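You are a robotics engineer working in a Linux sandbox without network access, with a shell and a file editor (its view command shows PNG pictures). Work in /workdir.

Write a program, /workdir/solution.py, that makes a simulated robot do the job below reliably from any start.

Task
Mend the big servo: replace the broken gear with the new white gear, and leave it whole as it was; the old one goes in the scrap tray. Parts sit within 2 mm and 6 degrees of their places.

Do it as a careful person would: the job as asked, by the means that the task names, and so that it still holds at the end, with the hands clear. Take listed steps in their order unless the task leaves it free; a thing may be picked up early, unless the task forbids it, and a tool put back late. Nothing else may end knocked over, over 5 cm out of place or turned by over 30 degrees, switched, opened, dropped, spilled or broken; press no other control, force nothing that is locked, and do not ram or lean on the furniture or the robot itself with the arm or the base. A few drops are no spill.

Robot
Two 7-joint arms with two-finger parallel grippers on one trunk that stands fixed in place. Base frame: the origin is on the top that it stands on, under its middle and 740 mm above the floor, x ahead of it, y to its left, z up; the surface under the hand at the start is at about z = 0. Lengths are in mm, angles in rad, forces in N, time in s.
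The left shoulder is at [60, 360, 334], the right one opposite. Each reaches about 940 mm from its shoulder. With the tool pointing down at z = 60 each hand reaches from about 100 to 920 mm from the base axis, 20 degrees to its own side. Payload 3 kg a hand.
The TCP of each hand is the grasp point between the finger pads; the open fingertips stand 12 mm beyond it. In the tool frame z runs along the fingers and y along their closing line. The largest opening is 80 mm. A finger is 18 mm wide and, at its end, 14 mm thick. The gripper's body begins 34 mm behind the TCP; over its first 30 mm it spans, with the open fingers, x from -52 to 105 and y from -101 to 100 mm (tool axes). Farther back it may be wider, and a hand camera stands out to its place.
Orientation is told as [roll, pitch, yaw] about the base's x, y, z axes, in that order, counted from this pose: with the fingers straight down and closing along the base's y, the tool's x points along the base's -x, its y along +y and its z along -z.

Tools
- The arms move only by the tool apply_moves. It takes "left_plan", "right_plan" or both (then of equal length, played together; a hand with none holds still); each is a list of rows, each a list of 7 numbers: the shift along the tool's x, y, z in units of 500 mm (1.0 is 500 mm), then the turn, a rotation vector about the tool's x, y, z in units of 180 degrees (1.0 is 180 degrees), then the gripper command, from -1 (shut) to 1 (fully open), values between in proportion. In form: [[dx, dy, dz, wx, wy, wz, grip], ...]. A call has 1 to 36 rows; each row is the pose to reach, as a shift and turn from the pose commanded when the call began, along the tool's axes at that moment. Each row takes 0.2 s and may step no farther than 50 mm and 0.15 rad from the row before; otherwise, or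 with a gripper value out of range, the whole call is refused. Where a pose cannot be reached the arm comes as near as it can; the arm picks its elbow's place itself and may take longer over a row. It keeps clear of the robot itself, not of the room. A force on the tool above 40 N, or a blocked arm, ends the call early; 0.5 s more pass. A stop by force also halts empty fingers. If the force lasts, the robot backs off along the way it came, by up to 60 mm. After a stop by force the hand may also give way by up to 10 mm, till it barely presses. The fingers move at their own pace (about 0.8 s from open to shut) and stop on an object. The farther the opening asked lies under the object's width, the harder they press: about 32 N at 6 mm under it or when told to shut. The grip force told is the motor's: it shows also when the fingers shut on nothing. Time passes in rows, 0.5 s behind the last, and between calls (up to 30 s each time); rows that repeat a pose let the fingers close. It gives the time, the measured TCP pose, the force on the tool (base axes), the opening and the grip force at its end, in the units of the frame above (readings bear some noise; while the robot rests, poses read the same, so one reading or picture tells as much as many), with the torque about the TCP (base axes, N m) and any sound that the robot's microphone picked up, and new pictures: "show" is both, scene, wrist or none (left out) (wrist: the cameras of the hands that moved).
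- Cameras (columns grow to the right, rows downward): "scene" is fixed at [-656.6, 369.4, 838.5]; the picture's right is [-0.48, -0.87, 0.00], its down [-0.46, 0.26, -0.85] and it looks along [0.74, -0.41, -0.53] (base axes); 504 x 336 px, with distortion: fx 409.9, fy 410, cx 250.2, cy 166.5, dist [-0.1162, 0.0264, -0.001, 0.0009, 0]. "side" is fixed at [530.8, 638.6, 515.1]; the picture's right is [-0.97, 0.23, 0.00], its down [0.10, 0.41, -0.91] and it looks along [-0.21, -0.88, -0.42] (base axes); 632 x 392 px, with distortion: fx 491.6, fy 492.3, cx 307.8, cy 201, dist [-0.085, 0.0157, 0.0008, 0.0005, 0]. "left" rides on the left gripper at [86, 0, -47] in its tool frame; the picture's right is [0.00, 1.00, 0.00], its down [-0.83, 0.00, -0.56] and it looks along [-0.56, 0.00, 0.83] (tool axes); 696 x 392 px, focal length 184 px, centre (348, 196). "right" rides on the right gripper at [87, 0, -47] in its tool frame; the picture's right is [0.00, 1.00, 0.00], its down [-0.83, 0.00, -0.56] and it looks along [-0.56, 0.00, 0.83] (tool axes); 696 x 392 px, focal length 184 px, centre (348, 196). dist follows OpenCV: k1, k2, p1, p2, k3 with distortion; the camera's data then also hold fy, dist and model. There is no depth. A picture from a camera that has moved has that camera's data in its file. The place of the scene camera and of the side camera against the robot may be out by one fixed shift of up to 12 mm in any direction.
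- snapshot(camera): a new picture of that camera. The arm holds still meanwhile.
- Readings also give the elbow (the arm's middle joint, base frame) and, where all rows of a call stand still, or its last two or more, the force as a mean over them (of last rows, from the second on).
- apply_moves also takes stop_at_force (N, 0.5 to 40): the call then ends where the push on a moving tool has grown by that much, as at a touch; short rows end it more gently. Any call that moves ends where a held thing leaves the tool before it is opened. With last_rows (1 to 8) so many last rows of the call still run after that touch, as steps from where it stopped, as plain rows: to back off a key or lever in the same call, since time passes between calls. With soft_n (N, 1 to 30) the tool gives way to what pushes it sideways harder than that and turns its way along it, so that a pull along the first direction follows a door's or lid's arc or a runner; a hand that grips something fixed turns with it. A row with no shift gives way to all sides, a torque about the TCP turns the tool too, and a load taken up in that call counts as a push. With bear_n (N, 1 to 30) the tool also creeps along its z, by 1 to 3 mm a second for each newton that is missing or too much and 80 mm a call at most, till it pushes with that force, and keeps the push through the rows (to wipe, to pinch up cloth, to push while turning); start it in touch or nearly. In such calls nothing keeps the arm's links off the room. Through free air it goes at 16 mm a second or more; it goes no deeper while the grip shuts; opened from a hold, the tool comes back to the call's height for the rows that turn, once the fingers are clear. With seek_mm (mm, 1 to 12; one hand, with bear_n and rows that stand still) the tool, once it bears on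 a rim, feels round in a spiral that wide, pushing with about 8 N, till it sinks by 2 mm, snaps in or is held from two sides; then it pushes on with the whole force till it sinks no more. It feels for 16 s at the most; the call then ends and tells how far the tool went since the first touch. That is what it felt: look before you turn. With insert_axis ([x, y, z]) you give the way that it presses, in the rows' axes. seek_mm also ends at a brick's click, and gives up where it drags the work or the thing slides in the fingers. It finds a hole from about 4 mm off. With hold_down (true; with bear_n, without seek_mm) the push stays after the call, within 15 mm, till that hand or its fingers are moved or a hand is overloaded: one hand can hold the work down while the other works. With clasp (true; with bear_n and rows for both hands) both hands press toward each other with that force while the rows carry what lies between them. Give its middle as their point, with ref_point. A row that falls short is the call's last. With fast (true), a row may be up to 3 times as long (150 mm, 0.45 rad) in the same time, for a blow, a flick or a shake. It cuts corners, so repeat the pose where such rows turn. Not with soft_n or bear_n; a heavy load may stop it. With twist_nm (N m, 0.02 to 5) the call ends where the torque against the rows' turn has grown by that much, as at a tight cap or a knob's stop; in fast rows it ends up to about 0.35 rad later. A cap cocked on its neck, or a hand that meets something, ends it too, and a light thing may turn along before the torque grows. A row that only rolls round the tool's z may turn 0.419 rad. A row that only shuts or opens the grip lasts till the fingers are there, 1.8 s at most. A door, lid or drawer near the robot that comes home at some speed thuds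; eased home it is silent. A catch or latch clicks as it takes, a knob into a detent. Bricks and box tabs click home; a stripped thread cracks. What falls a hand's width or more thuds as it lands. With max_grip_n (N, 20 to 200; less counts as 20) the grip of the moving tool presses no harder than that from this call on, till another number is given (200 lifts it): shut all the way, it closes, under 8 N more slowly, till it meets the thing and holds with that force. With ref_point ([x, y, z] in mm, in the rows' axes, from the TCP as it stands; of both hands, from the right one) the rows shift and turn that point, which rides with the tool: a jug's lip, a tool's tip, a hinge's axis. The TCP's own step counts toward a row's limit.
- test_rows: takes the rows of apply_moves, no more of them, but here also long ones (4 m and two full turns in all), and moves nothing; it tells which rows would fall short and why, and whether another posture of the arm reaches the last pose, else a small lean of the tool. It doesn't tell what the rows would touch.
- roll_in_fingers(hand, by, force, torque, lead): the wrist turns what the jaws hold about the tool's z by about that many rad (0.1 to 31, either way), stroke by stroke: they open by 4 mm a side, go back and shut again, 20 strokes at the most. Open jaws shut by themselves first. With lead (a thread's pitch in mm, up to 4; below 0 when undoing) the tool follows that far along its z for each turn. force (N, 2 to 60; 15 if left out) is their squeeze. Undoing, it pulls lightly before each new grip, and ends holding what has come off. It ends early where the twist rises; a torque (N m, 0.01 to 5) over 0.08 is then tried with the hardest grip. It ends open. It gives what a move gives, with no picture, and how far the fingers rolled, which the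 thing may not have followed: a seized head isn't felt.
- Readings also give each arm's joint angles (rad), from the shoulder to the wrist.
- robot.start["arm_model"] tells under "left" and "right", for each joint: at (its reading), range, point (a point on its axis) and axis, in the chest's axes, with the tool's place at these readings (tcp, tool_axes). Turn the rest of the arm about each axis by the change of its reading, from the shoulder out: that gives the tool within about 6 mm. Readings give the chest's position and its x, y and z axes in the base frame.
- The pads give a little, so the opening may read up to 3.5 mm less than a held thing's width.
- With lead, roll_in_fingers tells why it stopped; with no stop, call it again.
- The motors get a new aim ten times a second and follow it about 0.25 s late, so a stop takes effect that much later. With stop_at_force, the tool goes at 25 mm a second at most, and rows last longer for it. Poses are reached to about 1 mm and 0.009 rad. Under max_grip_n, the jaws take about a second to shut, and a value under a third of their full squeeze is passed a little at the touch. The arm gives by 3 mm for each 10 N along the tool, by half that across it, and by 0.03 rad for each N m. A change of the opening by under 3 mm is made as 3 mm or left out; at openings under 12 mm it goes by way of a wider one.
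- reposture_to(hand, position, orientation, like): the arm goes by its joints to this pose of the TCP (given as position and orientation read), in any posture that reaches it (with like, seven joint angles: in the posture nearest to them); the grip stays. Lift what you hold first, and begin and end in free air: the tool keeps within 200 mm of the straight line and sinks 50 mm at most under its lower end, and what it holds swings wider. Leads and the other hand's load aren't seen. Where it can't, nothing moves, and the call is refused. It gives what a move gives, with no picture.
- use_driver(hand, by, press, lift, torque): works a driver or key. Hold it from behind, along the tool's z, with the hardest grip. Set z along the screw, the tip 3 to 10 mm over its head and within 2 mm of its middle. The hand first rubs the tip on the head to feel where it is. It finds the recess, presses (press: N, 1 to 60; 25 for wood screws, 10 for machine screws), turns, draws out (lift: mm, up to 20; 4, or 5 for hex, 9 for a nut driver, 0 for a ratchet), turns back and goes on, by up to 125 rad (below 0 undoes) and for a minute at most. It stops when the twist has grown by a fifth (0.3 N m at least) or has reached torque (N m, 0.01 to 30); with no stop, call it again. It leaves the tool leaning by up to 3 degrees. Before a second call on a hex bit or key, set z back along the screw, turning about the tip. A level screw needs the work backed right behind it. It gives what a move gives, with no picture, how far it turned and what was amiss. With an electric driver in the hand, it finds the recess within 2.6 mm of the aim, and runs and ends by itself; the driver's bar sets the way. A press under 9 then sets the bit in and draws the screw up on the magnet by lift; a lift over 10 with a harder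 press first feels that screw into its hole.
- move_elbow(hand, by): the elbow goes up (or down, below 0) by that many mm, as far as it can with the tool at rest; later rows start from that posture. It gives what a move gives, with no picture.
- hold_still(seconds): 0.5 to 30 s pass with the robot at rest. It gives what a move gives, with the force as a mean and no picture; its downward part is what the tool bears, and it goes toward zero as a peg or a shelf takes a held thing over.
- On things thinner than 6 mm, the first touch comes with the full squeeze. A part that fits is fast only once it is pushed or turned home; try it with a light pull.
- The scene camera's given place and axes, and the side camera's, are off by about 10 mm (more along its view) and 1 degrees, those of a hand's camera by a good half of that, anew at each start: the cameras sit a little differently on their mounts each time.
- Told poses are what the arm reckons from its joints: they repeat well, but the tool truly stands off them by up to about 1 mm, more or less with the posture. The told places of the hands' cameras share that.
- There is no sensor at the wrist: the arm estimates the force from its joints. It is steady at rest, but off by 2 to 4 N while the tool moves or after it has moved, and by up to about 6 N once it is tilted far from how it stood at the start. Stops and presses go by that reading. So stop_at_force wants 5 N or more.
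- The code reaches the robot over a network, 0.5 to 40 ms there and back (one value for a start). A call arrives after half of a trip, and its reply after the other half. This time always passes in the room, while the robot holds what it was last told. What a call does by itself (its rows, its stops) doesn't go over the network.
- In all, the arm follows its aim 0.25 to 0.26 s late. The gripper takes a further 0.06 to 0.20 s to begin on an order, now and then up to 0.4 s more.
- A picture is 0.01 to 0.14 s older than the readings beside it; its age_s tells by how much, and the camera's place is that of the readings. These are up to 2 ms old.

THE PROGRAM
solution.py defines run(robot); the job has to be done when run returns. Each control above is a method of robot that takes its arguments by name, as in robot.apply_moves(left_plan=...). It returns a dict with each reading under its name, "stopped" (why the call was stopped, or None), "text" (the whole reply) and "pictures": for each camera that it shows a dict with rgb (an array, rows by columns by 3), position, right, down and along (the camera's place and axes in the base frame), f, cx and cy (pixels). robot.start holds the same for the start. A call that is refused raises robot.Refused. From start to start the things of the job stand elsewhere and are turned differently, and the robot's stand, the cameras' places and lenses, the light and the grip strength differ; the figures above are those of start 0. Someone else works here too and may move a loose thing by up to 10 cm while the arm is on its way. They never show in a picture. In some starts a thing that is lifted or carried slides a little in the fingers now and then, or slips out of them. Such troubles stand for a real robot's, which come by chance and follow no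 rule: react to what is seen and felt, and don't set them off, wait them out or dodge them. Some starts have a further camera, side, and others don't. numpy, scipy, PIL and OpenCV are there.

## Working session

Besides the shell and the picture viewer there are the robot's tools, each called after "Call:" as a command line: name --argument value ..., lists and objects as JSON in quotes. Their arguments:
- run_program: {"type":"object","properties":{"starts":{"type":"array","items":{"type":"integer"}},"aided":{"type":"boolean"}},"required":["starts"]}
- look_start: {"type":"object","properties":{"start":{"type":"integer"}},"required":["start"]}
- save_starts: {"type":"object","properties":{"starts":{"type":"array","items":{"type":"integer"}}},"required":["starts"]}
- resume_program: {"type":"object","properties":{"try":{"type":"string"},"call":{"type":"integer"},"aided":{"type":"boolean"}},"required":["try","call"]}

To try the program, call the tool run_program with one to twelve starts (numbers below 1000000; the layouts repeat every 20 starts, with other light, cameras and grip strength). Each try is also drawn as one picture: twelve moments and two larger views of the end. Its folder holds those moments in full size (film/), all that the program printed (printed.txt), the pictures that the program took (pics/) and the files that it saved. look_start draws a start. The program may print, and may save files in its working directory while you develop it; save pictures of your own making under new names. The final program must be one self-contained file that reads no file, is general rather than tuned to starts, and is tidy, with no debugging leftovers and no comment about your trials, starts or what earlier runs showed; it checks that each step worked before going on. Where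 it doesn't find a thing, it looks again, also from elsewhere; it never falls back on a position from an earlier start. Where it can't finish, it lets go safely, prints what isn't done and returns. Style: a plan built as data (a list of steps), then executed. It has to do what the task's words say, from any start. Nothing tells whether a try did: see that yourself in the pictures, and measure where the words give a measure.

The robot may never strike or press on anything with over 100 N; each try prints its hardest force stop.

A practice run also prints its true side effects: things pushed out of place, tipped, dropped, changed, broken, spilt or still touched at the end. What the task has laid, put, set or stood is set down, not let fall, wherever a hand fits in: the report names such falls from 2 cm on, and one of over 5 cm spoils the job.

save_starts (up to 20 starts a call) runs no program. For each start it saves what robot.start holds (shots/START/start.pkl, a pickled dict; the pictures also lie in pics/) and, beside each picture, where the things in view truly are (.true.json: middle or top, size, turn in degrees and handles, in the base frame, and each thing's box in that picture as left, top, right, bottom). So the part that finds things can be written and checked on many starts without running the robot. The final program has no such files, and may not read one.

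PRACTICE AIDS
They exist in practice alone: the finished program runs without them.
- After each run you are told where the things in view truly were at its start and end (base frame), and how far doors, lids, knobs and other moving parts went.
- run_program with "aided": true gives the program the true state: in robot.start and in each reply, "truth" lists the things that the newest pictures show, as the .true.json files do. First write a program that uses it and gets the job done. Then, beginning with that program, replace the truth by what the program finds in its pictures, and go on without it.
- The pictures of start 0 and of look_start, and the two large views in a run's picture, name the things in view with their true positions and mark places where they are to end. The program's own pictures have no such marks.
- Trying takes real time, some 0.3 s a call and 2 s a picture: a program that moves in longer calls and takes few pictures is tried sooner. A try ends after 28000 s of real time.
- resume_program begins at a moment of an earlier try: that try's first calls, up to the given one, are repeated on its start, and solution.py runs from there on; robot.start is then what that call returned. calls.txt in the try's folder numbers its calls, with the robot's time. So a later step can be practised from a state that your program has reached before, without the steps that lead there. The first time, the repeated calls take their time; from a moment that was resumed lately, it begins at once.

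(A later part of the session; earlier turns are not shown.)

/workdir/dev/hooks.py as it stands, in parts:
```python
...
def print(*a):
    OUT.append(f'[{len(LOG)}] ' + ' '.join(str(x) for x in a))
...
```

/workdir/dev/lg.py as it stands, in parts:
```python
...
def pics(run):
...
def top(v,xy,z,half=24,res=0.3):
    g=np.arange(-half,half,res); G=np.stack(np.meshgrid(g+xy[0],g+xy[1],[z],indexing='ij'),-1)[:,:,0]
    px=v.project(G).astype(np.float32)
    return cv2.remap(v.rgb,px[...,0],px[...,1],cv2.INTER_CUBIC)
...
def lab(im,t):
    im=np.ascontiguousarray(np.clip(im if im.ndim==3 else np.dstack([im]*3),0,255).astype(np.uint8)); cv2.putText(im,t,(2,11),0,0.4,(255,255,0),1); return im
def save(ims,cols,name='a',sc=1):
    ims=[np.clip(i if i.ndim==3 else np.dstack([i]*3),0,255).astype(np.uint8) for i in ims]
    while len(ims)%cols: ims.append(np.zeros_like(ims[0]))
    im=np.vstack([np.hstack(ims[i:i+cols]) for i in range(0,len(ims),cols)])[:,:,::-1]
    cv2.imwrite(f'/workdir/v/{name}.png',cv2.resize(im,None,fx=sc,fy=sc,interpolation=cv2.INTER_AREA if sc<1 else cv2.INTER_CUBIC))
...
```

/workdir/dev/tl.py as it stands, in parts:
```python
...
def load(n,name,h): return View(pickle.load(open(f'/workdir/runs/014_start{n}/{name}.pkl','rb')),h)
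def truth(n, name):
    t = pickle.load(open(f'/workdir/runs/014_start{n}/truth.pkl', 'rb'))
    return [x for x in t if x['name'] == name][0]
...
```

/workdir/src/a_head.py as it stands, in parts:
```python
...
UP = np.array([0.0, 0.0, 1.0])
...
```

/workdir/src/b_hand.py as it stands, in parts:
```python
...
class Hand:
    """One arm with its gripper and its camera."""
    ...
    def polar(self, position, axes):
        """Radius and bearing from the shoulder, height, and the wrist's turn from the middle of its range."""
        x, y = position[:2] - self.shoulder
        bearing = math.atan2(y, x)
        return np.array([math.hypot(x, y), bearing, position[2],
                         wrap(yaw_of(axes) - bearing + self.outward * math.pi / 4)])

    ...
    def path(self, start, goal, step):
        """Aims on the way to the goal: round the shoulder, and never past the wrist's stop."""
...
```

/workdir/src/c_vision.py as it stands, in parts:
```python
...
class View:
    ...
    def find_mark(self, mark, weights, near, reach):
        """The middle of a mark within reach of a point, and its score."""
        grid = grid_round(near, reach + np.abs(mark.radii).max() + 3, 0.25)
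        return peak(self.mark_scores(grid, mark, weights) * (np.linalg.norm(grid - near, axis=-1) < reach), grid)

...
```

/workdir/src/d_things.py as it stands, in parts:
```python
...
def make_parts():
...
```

```bash
cd /workdir; cat > dev/q3.py <<'E'
import pickle,re,numpy as np,collections
res=pickle.load(open('runs/020_start0/res.pkl','rb'))
why=collections.Counter()
M=collections.defaultdict(dict)
for (side,lean,yaw,y),(n,xs,t) in res.items():
    bad=set()
    if t.startswith('REF'): why['ref']+=1; continue
    if 'every row' not in t:
        m=re.search(r'short: row ([\d, ]+)',t); bad={int(a) for a in m.group(1).split(',') if a.strip()}
        why[re.search(r'\(row \d+: ([^;]*)',t).group(1)]+=1
    for i,x in enumerate(xs):
        M[side,lean].setdefault((y,int(round(x/12))*12),[]).append((yaw,(n+i+1) not in bad))
print(why)
X=list(range(0,349,12))
for side in ('right','left'):
    print(side,'  lean 0 (x 0..348)              any lean')
    for y in range(330,-301,-30):
        s=''
        for leans in ((0,),(0.45,),(-0.45,)):
            for x in X:
                c=sum(ok for l in leans for _,ok in M[side,l].get((y,x),[]))
                s+=' ' if (y,x) not in M[side,leans[0]] else ('.' if c==0 else '%x'%min(c,15))
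            s+=' | '
        print('%4d'%y,s)
E
python3 dev/q3.py
```

```text
Counter({"the arm would meet the robot's body": 1053, 'joint 4, 6 at its end (1 is at the shoulder)': 23, 'joint 4 at its end (1 is at the shoulder)': 18, 'joint 4, 7 at its end (1 is at the shoulder)': 12, 'joint 7 at its end (1 is at the shoulder)': 9, 'the arm is stretched': 8, 'joint 2, 7 at its end (1 is at the shoulder)': 8, 'joint 6 at its end (1 is at the shoulder)': 2, 'joint 1, 5 at its end (1 is at the shoulder)': 2, 'joint 4, 5 at its end (1 is at the shoulder)': 1})
right   lean 0 (x 0..348)              any lean
 330                                |                                |                                | 
 300                                |                                |                                | 
 270        .........33357999999999 |        ..........1335699999999 |        .......3334555689999999 | 
 240        .......3455589999999999 |        ......11123359999999999 |        ...13334445677899999999 | 
 210        ..223335558999999999999 |        .12223333459aaaaaaaaaaa |        34444555567889999999999 | 
 180        45555789999999999999999 |        1113335689aaaaaaaaaaaaa |        44455567899999999999999 | 
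 150 .4557789999999999999999999999  | 22233455688a9aaaaaaaaaaaaaaaa  | 22233444677778899999999999999  | 
 120 .2234568889999999999999999999  | 444566777999aaaaaaaaaaaaaaaaa  | 11122344555777889999999999999  | 
  90 ..112334788999999999999999999  | 2344455678899aaaaaaaaaaaaaaaa  | .1112224445667888999999999999  | 
  60 .....235668999999999999999999  | ...113455678aaaaaaaaaaaaaaaaa  | ...11223344567888999999999999  | 
  30 ......13555999999999999999999  | .....11444789aaaaaaaaaaaaaaaa  | ....1223334556788999999999999  | 
   0 .......357789999999999999999a  | .......344669aaaaaaaaaaaaaaaa  | .....333444567789999999999999  | 
 -30 ......13556aaaaaaaaaaaaaabbbb  | .....11444699bbbbbbbbbbbbbbbb  | ....13344466678999aaaaaaaaaaa  | 
 -60 .....446889aaaaaaaaaabbbbbbbb  | .....2344679bbbbbbbbbbbbbbbbb  | .1233445555778999aaaaaaaaaaaa  | 
 -90 22333555aabbbbbbbbbbbbbbbbbbb  | 1222334689abbbbbbbbbbbbbbbbbb  | 2333444777778999aaaaaaaaaaaaa  | 
-120 555679babbbbbbbbbbbbbbbbbbbbb  | 33356689bbbbbbbbbbbbbbbbbbbbb  | 44455567778aaaaaaaaaaaaaaaaaa  | 
-150 aaaaaaaaaaaaaaaaaaaaaaaaaaaaa  | 34457777999aaaaaaaaaaaaaaaaaa  | 2223555557799aaaaaaaaaaaaaaaa  | 
-180        34444679aaaaaaaaaaaaaaa |        44455688aaaaaaaaaaaaaaa |        22233346899aaaaaaaaaaaa | 
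-210        ...11113448aaaaaaaaaaaa |        .2222355567aaaaaaaaaaaa |        1222223334579aaaaaaaaaa | 
-240        .......134559bbbbbbbbbb |        .......1245589bbbbbbbbb |        ....112333446aabbbbbbbb | 
-270        .........22257abbbbbbbb |        ..........35568abbbbbbb |        ........1234467aabbbbbb | 
-300        ...........1344aaaaaaaa |        ..........11456aaaaaaaa |        ..........1223468aaaaaa | 
left   lean 0 (x 0..348)              any lean
 330        ...........22444aaaaaaa |        ...........22558aaaaaaa |        ..........1223359aaaaaa | 
 300        ...........1344aaaaaaaa |        ..........11456aaaaaaaa |        ..........12224788aaaaa | 
 270        .........22255bbbbbbbbb |        ..........15569bbbbbbbb |        ........1224467aabbbbbb | 
 240        .......134556bbbbbbbbbb |        .......2245689bbbbbbbbb |        ....112333446aabbbbbbbb | 
 210        ...11113447aaaaaaaaaaaa |        .2222355567aaaaaaaaaaaa |        1222223334579aaaaaaaaaa | 
 180        24444579aaaaaaaaaaaaaaa |        44445688aaaaaaaaaaaaaaa |        22233336799aaaaaaaaaaaa | 
 150 99999999aaaaaaaaaaaaaaaaaaaaa  | 45567777999aaaaaaaaaaaaaaaaaa  | 3334455567799aaaaaaaaaaaaaaaa  | 
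 120 555679babbbbbbbbbbbbbbbbbbbbb  | 3345668abbbbbbbbbbbbbbbbbbbbb  | 44555567778aaaaaaaaaaaaaaaaaa  | 
  90 22333555aabbbbbbbbbbbbbbbbbbb  | 1222334589bbbbbbbbbbbbbbbbbbb  | 2333444677778999aaaaaaaaaaaaa  | 
  60 .....446889aaaaaaaaaabbbbbbbb  | .....2344679bbbbbbbbbbbbbbbbb  | .1233445555788999aaaaaaaaaaaa  | 
  30 ......13556aaaaaaaaaaaaaabbbb  | .....11444799bbbbbbbbbbbbbbbb  | ....13344466678999aaaaaaaaaaa  | 
   0 .......357789999999999999999a  | ......1344669aaaaaaaaaaaaaaaa  | .....233444567789999999999999  | 
 -30 .......3555899999999999999999  | ......1444789aaaaaaaaaaaaaaaa  | .....223334556788999999999999  | 
 -60 ......33668999999999999999999  | ...113455678aaaaaaaaaaaaaaaaa  | ...11223344567888999999999999  | 
 -90 ..112344588999999999999999999  | 2344455678899aaaaaaaaaaaaaaaa  | .1112224445667888999999999999  | 
-120 .2234578889999999999999999999  | 444566778999aaaaaaaaaaaaaaaaa  | 11122344555777889999999999999  | 
-150 .4557889999999999999999999999  | 22233355688aa9aaaaaaaaaaaaaaa  | 22233445677778899999999999999  | 
-180        45555789999999999999999 |        111233567aaaaaaaaaaaaaa |        44445567899999999999999 | 
-210        ..223334558999999999999 |        .12222333459aaaaaaaaaaa |        34444455567889999999999 | 
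-240        ......13455579999999999 |        .......1123359999999999 |        ...13334445577899999999 | 
-270        .........23357899999999 |        ..........1335699999999 |        .......3334555689999999 | 
-300                                |                                |                                | 
```

```bash
cd /workdir; for s in 10 17; do echo == $s; grep -vE "elbow|mark|heard" runs/019_start$s/out.txt | tail -14 | cut -c1-260; done; echo == 9;  grep -vE "elbow|mark|heard|MOVED" runs/019_start9/out.txt | sed -n '/put_on white/,$p' | head -14 | cut -c1-200; echo == 15;  grep -vE "elbow|mark|heard" runs/019_start15/out.txt | sed -n '/scrap broken/,/put_on brass/p' | head -40 | cut -c1-200
```

```text
== 10
[96] take_off output gear
[114]   took output gear right w 8.2 [ 0.8 -0.  24.2]
[124]   let go (318.9 -160.3 -0.2 | 0 0 -1.4)
[124] take_off brass gear
[142]   took brass gear right w 10.4 [ 0.3  0.  17.9]
[151]   let go (359.9 239.7 0.8 | 0 0 -1.5)
[151] scrap broken gear
[169]   took broken gear right w 10.2 [ 0.1 -0.  17.3]
[179]   let go (309.8 -42.7 4.1 | 0 0 171.6)
[184]   inspect broken gear True (309.0 -42.9 3.9 | 0 0 171.6) true (309 -43 4 | 0 -7)
[189]   tray True 2 (310.4 -42.9 0.0 | 0 0 112.0)
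[189] put_on white gear
[193]   inspect white gear True (182.1 216.7 5.7 | 0 0 90.1) true (182 217 6 | 0 -105)
[197] Stopped: no hand gets at the white gear. Not done: put the white gear on; put the brass gear back; put the output gear back; put the cover back; put the disc back; clear the hands
== 17
[191]   inspect broken gear True (185.5 -247.6 3.4 | 0 0 39.0) true (185 -248 4 | 0 -141)
[195]   tray True 2 (191.7 -243.9 0.0 | 0 0 128.2)
[195] put_on white gear
[200]   inspect white gear True (280.0 169.9 5.7 | 0 0 90.1) true (280 169 6 | 0 -78)
[217]   took white gear right w 10.1 [-0.1 -0.  17.5]
[237]   let go (203.2 -16.3 53.0 | 0 0 90.1)
[240]   sits white gear True true (203 -17 53 | 0 -70)
[240] put_on brass gear
[244]   inspect brass gear True (240.0 -120.9 -0.1 | 0 0 90.1) true (240 -122 0 | 0 -90)
[245]    MOVED brass gear [240.0, -122.0, 5.0] -> [188.0, -118.0, 5.0] tilt 0 tcp [239.6, -121.1, 52.2] put_on/fetch/take/go/travel/play
[256] setback: the fingers missed the brass gear
[263]   inspect brass gear False guess (240.0 -120.9 -0.1 | 0 0 90.1) true (188 -118 0 | 0 -75)
[274]   inspect brass gear True (188.9 -117.5 0.6 | 0 0 90.1) true (188 -118 0 | 0 -75)
[277] Stopped: no hand gets at the brass gear. Not done: put the brass gear back; put the output gear back; put the cover back; put the disc back; clear the hands
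== 9
[197] put_on white gear
[202]   inspect white gear True (253.7 142.8 10.2 | -4 21 90.1) true (255 143 5 | 22 -65)
[220]   took white gear right w 24.1 [1.3 0.  9.5]
[230]   let go (222.2 320.1 4.5 | 0 0 -134.2)
[231]   inspect white gear False guess (222.2 320.1 4.5 | 0 0 -134.2) true (221 321 0 | 0 71)
[233]   inspect white gear False guess (222.9 319.1 8.0 | 0 0 -134.2) true (221 321 0 | 0 71)
[235]   inspect white gear False guess (221.4 319.3 0.0 | 0 0 -134.2) true (221 321 0 | 0 71)
[243]   inspect white gear False guess (346.3 543.9 0.0 | 0 0 -134.2) true (221 321 0 | 0 71)
[253]   inspect white gear False guess (56.8 264.9 8.0 | 0 0 -134.2) true (221 321 0 | 0 71)
[265]   inspect white gear False guess (194.6 29.4 40.0 | 0 0 -134.2) true (221 321 0 | 0 71)
[274]   inspect white gear False guess (180.8 53.0 0.0 | 0 0 -134.2) true (221 321 0 | 0 71)
[285]   inspect white gear False guess (57.1 -277.9 8.0 | 0 0 -134.2) true (221 321 0 | 0 71)
[287]   inspect white gear False guess (-26.6 -291.8 8.0 | 0 0 -134.2) true (221 321 0 | 0 71)
[290]    >> the right forearm leant on something, up to 65 N
== 15
[183] scrap broken gear
[203]   took broken gear left w 10.1 [ 0.2 -0.  17.4]
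[213]   let go (241.9 -185.7 4.4 | 0 0 -1.4)
[215]    MOVED servo leaflet [522.0, -43.0, 133.0] -> [528.0, -40.0, 133.0] tilt 0 tcp [484.0, 227.2, 127.2] scrap/locate/use/rest/go/travel/play
[223]   inspect broken gear True (241.3 -185.4 4.2 | 0 0 -1.4) true (242 -186 4 | 0 179)
[224]    MOVED broken gear [242.0, -186.0, 9.0] -> [230.0, -213.0, 9.0] tilt 0 tcp [291.4, -146.9, 124.1] scrap/look_down/go/travel/play
[227]   tray True 2 (241.6 -186.6 0.0 | 0 0 88.5)
[227] put_on white gear
[231]    >> right hand out of reach, approached as far as the arm can: row 2 (row 2: the arm would meet the other arm; short by 21.0 mm and 0.0 rad)
[231] setback: the right hand was stopped on its way
[236]   inspect white gear True (242.2 227.8 9.9 | 21 9 90.0) true (243 225 6 | 21 -57)
[254]   took white gear right w 24.4 [-1.  -0.   9.8]
[263]   let go (160.0 221.1 3.7 | 0 0 94.4)
[264]   inspect white gear False guess (160.0 221.1 3.7 | 0 0 94.4) true (162 219 0 | 0 -53)
[271]   inspect white gear True (161.6 219.7 -0.3 | 0 0 94.4) true (162 219 0 | 0 -53)
[288]   took white gear right w 10.1 [ 0.5  0.  17.6]
[309]   let go (253.0 33.2 53.0 | 0 0 90.0)
[312]   sits white gear True true (253 33 53 | 0 47)
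[312] put_on brass gear
```

```bash
cd /workdir; cat > dev/q4.py <<'E'
exec(open('dev/lg.py').read())
ims=[]
P=make_parts(); part=P['white gear']
for run,lo,hi in (('019_start10',190,193),('019_start9',230,233),('019_start15',263,264),('019_start15',268,271)):
    V=[v for v in pics(run) if lo<=v.i<=hi+0]
    V0=list(pics(run)); 
    for v in V[-2:]:
        t=v.truth['white gear']; c=np.array(t['centre']); z=t['foot_top_z'][0]
        g=np.array([c[0],c[1],z])
        r=[v.find_mark(m,part.weights,g+m.height*UP,5) for m in part.marks]
        print(run,v.i,v.stack[-30:],v.tcp,[((p-g).round(1)[:2],round(s,2)) for p,s in r])
        ims.append(lab(top(v,c,z+4,45,0.3),f'{run[4:]} {v.i}'))
save(ims,4,'a')
E
python3 dev/q4.py
```

```text
019_start10 191 /locate/inspect/look_down/look [253.3 237.5  63.4] [(array([0.2, 0.2]), np.float64(1.0)), (array([ 0.1, -0.4]), np.float64(1.07))]
019_start10 193 /locate/inspect/look_down/look [230.8 272.6  63.1] [(array([ 0.4, -0.4]), np.float64(0.98)), (array([ 0.1, -0.3]), np.float64(1.07))]
019_start9 233 on/fetch/locate/look_down/look [212.8 341.3 163.6] [(array([0.7, 0.2]), np.float64(0.91)), (array([ 0.9, -0.3]), np.float64(1.01))]
019_start15 269 /locate/inspect/look_down/look [217.6 171.3  58.4] [(array([-0.1,  0.7]), np.float64(0.94)), (array([-0.5,  0.7]), np.float64(1.06))]
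019_start15 271 /locate/inspect/look_down/look [236.4 208.5  57.8] [(array([-0.1,  0.3]), np.float64(0.95)), (array([-0.4,  0.7]), np.float64(1.07))]
```

View /workdir/v/a.png

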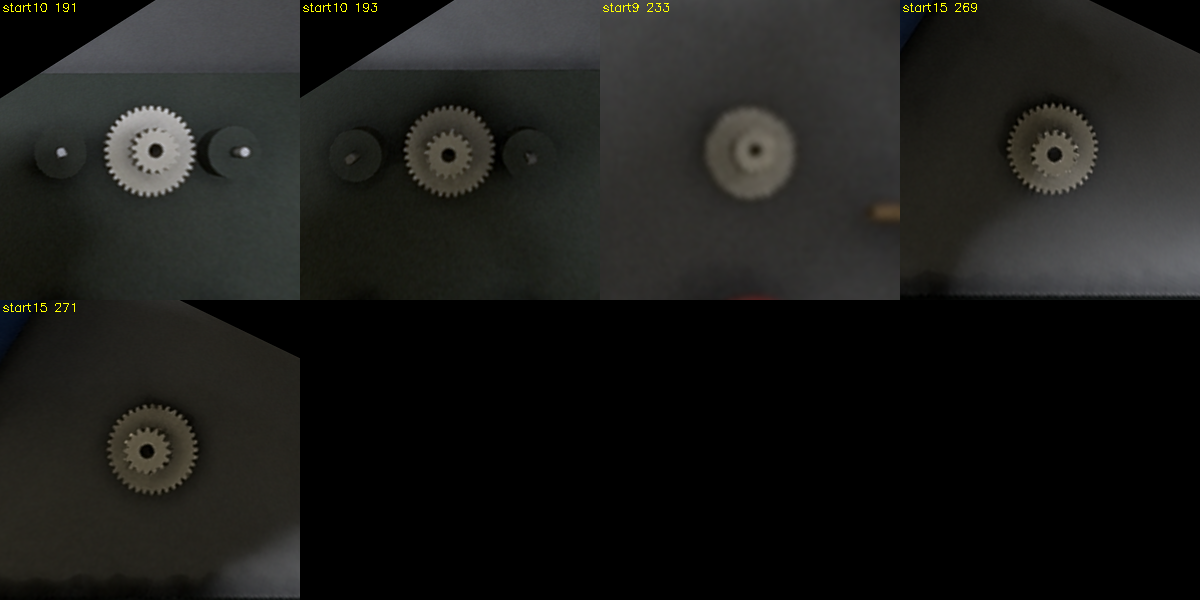

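```bash
cd /workdir; cat > dev/kin.py <<'E'
exec(open('/workdir/dev/lg.py').read())
S0=pickle.load(open('/workdir/shots/0/start.pkl','rb'))
def fk(q,side='right',S=S0):
    m=S['arm_model'][side]; R=np.eye(3); t=np.array([0,0,334.]); P=[];A=[]
    for a,p,d in zip(np.array(m['axis']),np.array(m['point']),np.array(q)-m['at']):
        a=a/np.linalg.norm(a); P.append(R@p+t); A.append(R@a); r=Rotation.from_rotvec(a*d).as_matrix(); t=t+R@(p-r@p); R=R@r
    return R@np.array(m['tcp'])+t, R@np.array(m['tool_axes']).T, np.array(P), np.array(A)
def jac(q,side='right'):
    p,R,P,A=fk(q,side); return np.vstack([np.cross(A,p-P).T/1000,A.T]),p,R
def ik(q,aim,side='right',W=np.ones(7),it=4):
    q=np.array(q,float)
    for _ in range(it):
        J,p,R=jac(q,side); e=np.r_[(aim[0]-p)/1000,Rotation.from_matrix(aim[1]@R.T).as_rotvec()]
        q+=W*(J.T@np.linalg.solve((J*W)@J.T+1e-5*np.eye(6),e))
    return q
E
cat > dev/q5.py <<'E'
exec(open('dev/kin.py').read())
class Rb: start=S0
h=Hand(Rb,'right')
L=pickle.load(open('runs/019_start7/log.pkl','rb')); prev=None
for i,e in enumerate(L[:135]):
    if e['side']!='right' or e['call']=='snapshot': continue
    q=np.array(e['right_joint angles'])
    if prev is not None and (np.abs(q-prev).max()>0.25 or e['call']=='move_elbow'):
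        a=fk(prev)[:2]; b=fk(q)[:2]; qq=prev
        for aim in h.path(a,b,10): qq=ik(qq,aim)
        J=jac(q)[0]; n=np.linalg.svd(J)[2][-1]; n*=np.sign(n[0])
        pol=h.polar(*b); x,y=np.array(e['right_elbow'][:2])-h.shoulder
        print(i+1,e['call'][:5],'r%.0f b%.0f z%.0f'%(pol[0],math.degrees(pol[1]),pol[2]),q.round(2),'sw %.0f'%(-(y*math.cos(pol[1])-x*math.sin(pol[1]))),'null err %.3f'%(n@(q-qq)),'n.q %.2f'%(n@(q-[0,0,0,1.57,0,1.27,-0.785])))
    prev=q
E
python3 dev/q5.py
```

```text
4 apply r399 b31 z250 [ 0.37 -0.34  0.16  2.66  0.07  0.82 -0.85] sw -17 null err -0.017 n.q 0.10
7 apply r403 b51 z250 [ 0.34 -0.37  0.56  2.64  0.26  0.84  0.45] sw -63 null err 0.012 n.q 0.10
8 apply r408 b54 z251 [ 0.32 -0.37  0.63  2.62  0.29  0.85  0.73] sw -70 null err 0.001 n.q 0.11
10 apply r489 b67 z260 [ 0.32 -0.12  0.84  2.36  0.12  0.87  1.08] sw -29 null err 0.009 n.q -0.15
12 apply r588 b68 z230 [ 0.32  0.37  0.91  2.02 -0.36  0.92  0.1 ] sw 80 null err -0.065 n.q -0.83
15 apply r497 b67 z169 [ 0.13  0.22  1.02  2.4  -0.31  0.65 -0.17] sw 59 null err 0.010 n.q -0.80
19 apply r422 b74 z134 [-0.22  0.24  1.42  2.64 -0.49  0.52 -0.93] sw 80 null err -0.075 n.q -0.32
21 apply r437 b64 z117 [-0.13  0.31  1.16  2.58 -0.6   0.51 -1.03] sw 97 null err 0.023 n.q -0.63
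23 apply r438 b64 z118 [ 0.07  0.2   0.98  2.6  -0.38  0.46 -0.18] sw 60 null err 0.013 n.q -0.79
27 apply r438 b64 z117 [ 0.33  0.15  0.74  2.6  -0.23  0.44  0.91] sw 36 null err 0.034 n.q -0.65
31 apply r517 b68 z134 [ 0.28  0.38  0.88  2.32 -0.51  0.63 -0.02] sw 93 null err -0.041 n.q -0.78
34 apply r679 b70 z103 [ 0.67  0.83  0.67  1.65 -0.62  0.9   0.01] sw 105 null err 0.026 n.q -0.80
36 apply r653 b68 z66 [ 0.75  0.76  0.48  1.78 -0.5   0.72  0.92] sw 82 null err -0.012 n.q -0.79
40 apply r437 b64 z128 [ 0.01  0.16  1.06  2.61 -0.31  0.47 -0.24] sw 49 null err -0.076 n.q -0.83
54 apply r379 b29 z79 [-0.34  0.17  0.74  2.77 -0.44  0.27 -0.45] sw 49 null err -0.027 n.q -0.82
55 move_ r379 b29 z79 [-0.34  0.17  0.74  2.76 -0.44  0.27 -0.45] sw 49 null err -0.000 n.q -0.82
56 apply r342 b7 z39 [-0.43  0.26  0.35  2.81 -0.79  0.12 -0.38] sw 57 null err -0.065 n.q -0.79
64 apply r342 b7 z49 [-0.51  0.22  0.45  2.83 -0.69  0.14 -0.47] sw 53 null err 0.009 n.q -0.82
65 move_ r342 b7 z49 [-0.51  0.22  0.45  2.83 -0.69  0.14 -0.47] sw 53 null err 0.002 n.q -0.81
66 apply r406 b40 z57 [-0.08  0.33  0.64  2.64 -0.7   0.3  -0.15] sw 80 null err -0.018 n.q -0.79
67 apply r452 b65 z106 [ 0.11  0.31  0.94  2.53 -0.55  0.49 -0.05] sw 87 null err -0.020 n.q -0.85
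84 apply r457 b32 z154 [-0.55  0.11  1.09  2.54 -0.2   0.55 -0.87] sw 33 null err 0.050 n.q -1.07
85 move_ r457 b32 z153 [-0.55  0.12  1.08  2.54 -0.2   0.55 -0.87] sw 33 null err 0.002 n.q -1.07
86 apply r460 b3 z120 [-0.81  0.22  0.8   2.52 -0.34  0.48 -1.29] sw 55 null err 0.046 n.q -0.93
87 move_ r460 b2 z120 [-0.81  0.22  0.8   2.52 -0.34  0.49 -1.29] sw 54 null err 0.001 n.q -0.93
90 move_ r461 b2 z119 [-0.79  0.22  0.79  2.52 -0.35  0.48 -1.28] sw 55 null err -0.000 n.q -0.91
93 move_ r460 b3 z116 [-0.67  0.21  0.68  2.53 -0.29  0.47 -1.32] sw 45 null err -0.001 n.q -0.78
94 apply r461 b3 z49 [-0.51  0.41  0.46  2.48 -0.57  0.34 -1.12] sw 71 null err 0.008 n.q -0.56
104 move_ r461 b3 z59 [-0.3   0.34  0.29  2.5  -0.31  0.32 -1.3 ] sw 38 null err 0.419 n.q -0.21
105 apply r495 b-3 z59 [-0.08  0.38  0.03  2.4  -0.03  0.36 -0.24] sw 4 null err -0.004 n.q -0.28
106 apply r514 b-6 z77 [ 0.04  0.37 -0.13  2.34  0.11  0.44  0.35] sw -17 null err 0.011 n.q -0.25
110 apply r486 b1 z60 [-0.16  0.37  0.15  2.43 -0.17  0.35 -0.7 ] sw 21 null err -0.027 n.q -0.25
111 apply r460 b3 z60 [-0.3   0.34  0.29  2.51 -0.32  0.32 -1.3 ] sw 38 null err -0.001 n.q -0.22
128 move_ r460 b2 z50 [-0.3   0.37  0.28  2.5  -0.33  0.31 -1.29] sw 41 null err -0.000 n.q -0.21
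```

```bash
cd /workdir; cat > dev/q6.py <<'E'
exec(open('dev/kin.py').read())
import re
for run in ['019_start%d'%n for n in (7,9,15,16,17,18,3,13,12,2)]+['017_start3']:
    L=pickle.load(open(f'runs/{run}/log.pkl','rb'))
    sy=[t['centre'][1] for t in L[0]['truth'] if t['name']=='gear cover']
    ev={int(m.group(1)) for l in open(f'runs/{run}/out.txt') for m in [re.match(r'\[(\d+)\].*(forearm|blocked|upper arm|elbow on)',l)] if m}
    def ext(e):
        p,R,P,A=fk(e['right_joint angles'])
        return np.array([(P[3]+57*A[3])[1]-55,(P[3]-57*A[3])[1]-55,(P[5]+75*A[5])[1]-55,(P[5]-75*A[5])[1]-55])
    E=np.array([ext(e) for e in L if 'right_joint angles' in e])
    print(run,sy,'min',E.min(0).round())
    for i in sorted(ev)[:4]: print('    ',i,L[i-1]['right_position'],ext(L[i-1]).round(), 'prev',ext(L[i-2]).round())
E
python3 dev/q6.py; grep -h "leant" runs/019_*/out.txt | cut -c1-120 | head
```

```text
019_start7 [50.0] min [-429. -540. -409. -559.]
     88 [520.6, -339.6, 78.9] [-429. -540. -363. -499.] prev [-408. -520. -348. -492.]
     89 [520.3, -340.0, 118.7] [-408. -521. -348. -492.] prev [-429. -540. -363. -499.]
     91 [519.7, -339.7, 76.5] [-416. -528. -357. -496.] prev [-408. -521. -349. -492.]
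     383 [555.3, -372.2, 63.0] [-417. -529. -377. -521.] prev [-409. -521. -393. -542.]
019_start9 [0.0] min [-500. -593. -407. -542.]
     290 [346.1, -260.2, 127.4] [-478. -583. -334. -432.] prev [-406. -485. -237. -276.]
     291 [344.9, -260.2, 134.9] [-479. -584. -331. -431.] prev [-478. -583. -334. -432.]
     302 [469.0, -253.1, 292.8] [-483. -582. -294. -419.] prev [-369. -466. -155. -277.]
     303 [468.5, -251.8, 332.2] [-496. -593. -295. -418.] prev [-483. -582. -294. -419.]
019_start15 [50.0] min [-433. -543. -437. -532.]
     59 [394.6, -281.9, 149.1] [-433. -543. -320. -447.] prev [-370. -470. -222. -338.]
     60 [394.3, -281.6, 149.6] [-433. -543. -319. -446.] prev [-433. -543. -320. -447.]
     62 [389.8, -313.6, 143.8] [-430. -541. -340. -475.] prev [-408. -519. -308. -442.]
     63 [388.3, -313.4, 143.6] [-430. -541. -340. -474.] prev [-430. -541. -340. -475.]
019_start16 [50.0] min [-449. -538. -354. -491.]
     221 [470.8, -125.1, 294.4] [-449. -538. -196. -296.] prev [-243. -321.   -5. -130.]
019_start17 [0.0] min [-397. -495. -346. -496.]
019_start18 [50.0] min [-434. -535. -429. -578.]
     293 [335.6, -434.3, 97.4] [-434. -535. -429. -578.] prev [-350. -462. -299. -447.]
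     294 [333.5, -433.8, 96.9] [-434. -535. -429. -577.] prev [-434. -535. -429. -578.]
     296 [333.8, -432.8, 96.5] [-433. -534. -428. -576.] prev [-434. -534. -429. -577.]
     297 [332.6, -431.8, 96.9] [-434. -535. -428. -576.] prev [-433. -534. -428. -576.]
019_start3 [50.0] min [-412. -524. -367. -502.]
019_start13 [50.0] min [-387. -501. -357. -496.]
019_start12 [50.0] min [-394. -507. -364. -487.]
019_start2 [0.0] min [-389. -484. -323. -461.]
017_start3 [50.0] min [-453. -538. -250. -397.]
     141 [430.9, -109.9, 250.4] [-453. -538. -193. -281.] prev [-362. -423.  -80.  -87.]
[59]    >> the right forearm leant on something, up to 48 N
[60]    >> the right forearm leant on something, up to 35 N
[62]    >> the right forearm leant on something, up to 34 N
[63]    >> the right forearm leant on something, up to 34 N
[451]    >> the right forearm leant on something, up to 26 N
[221]    >> the right forearm leant on something, up to 63 N
[293]    >> the right forearm leant on something, up to 76 N
[294]    >> the right forearm leant on something, up to 40 N
[296]    >> the right forearm leant on something, up to 23 N
[297]    >> the right forearm leant on something, up to 33 N
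```

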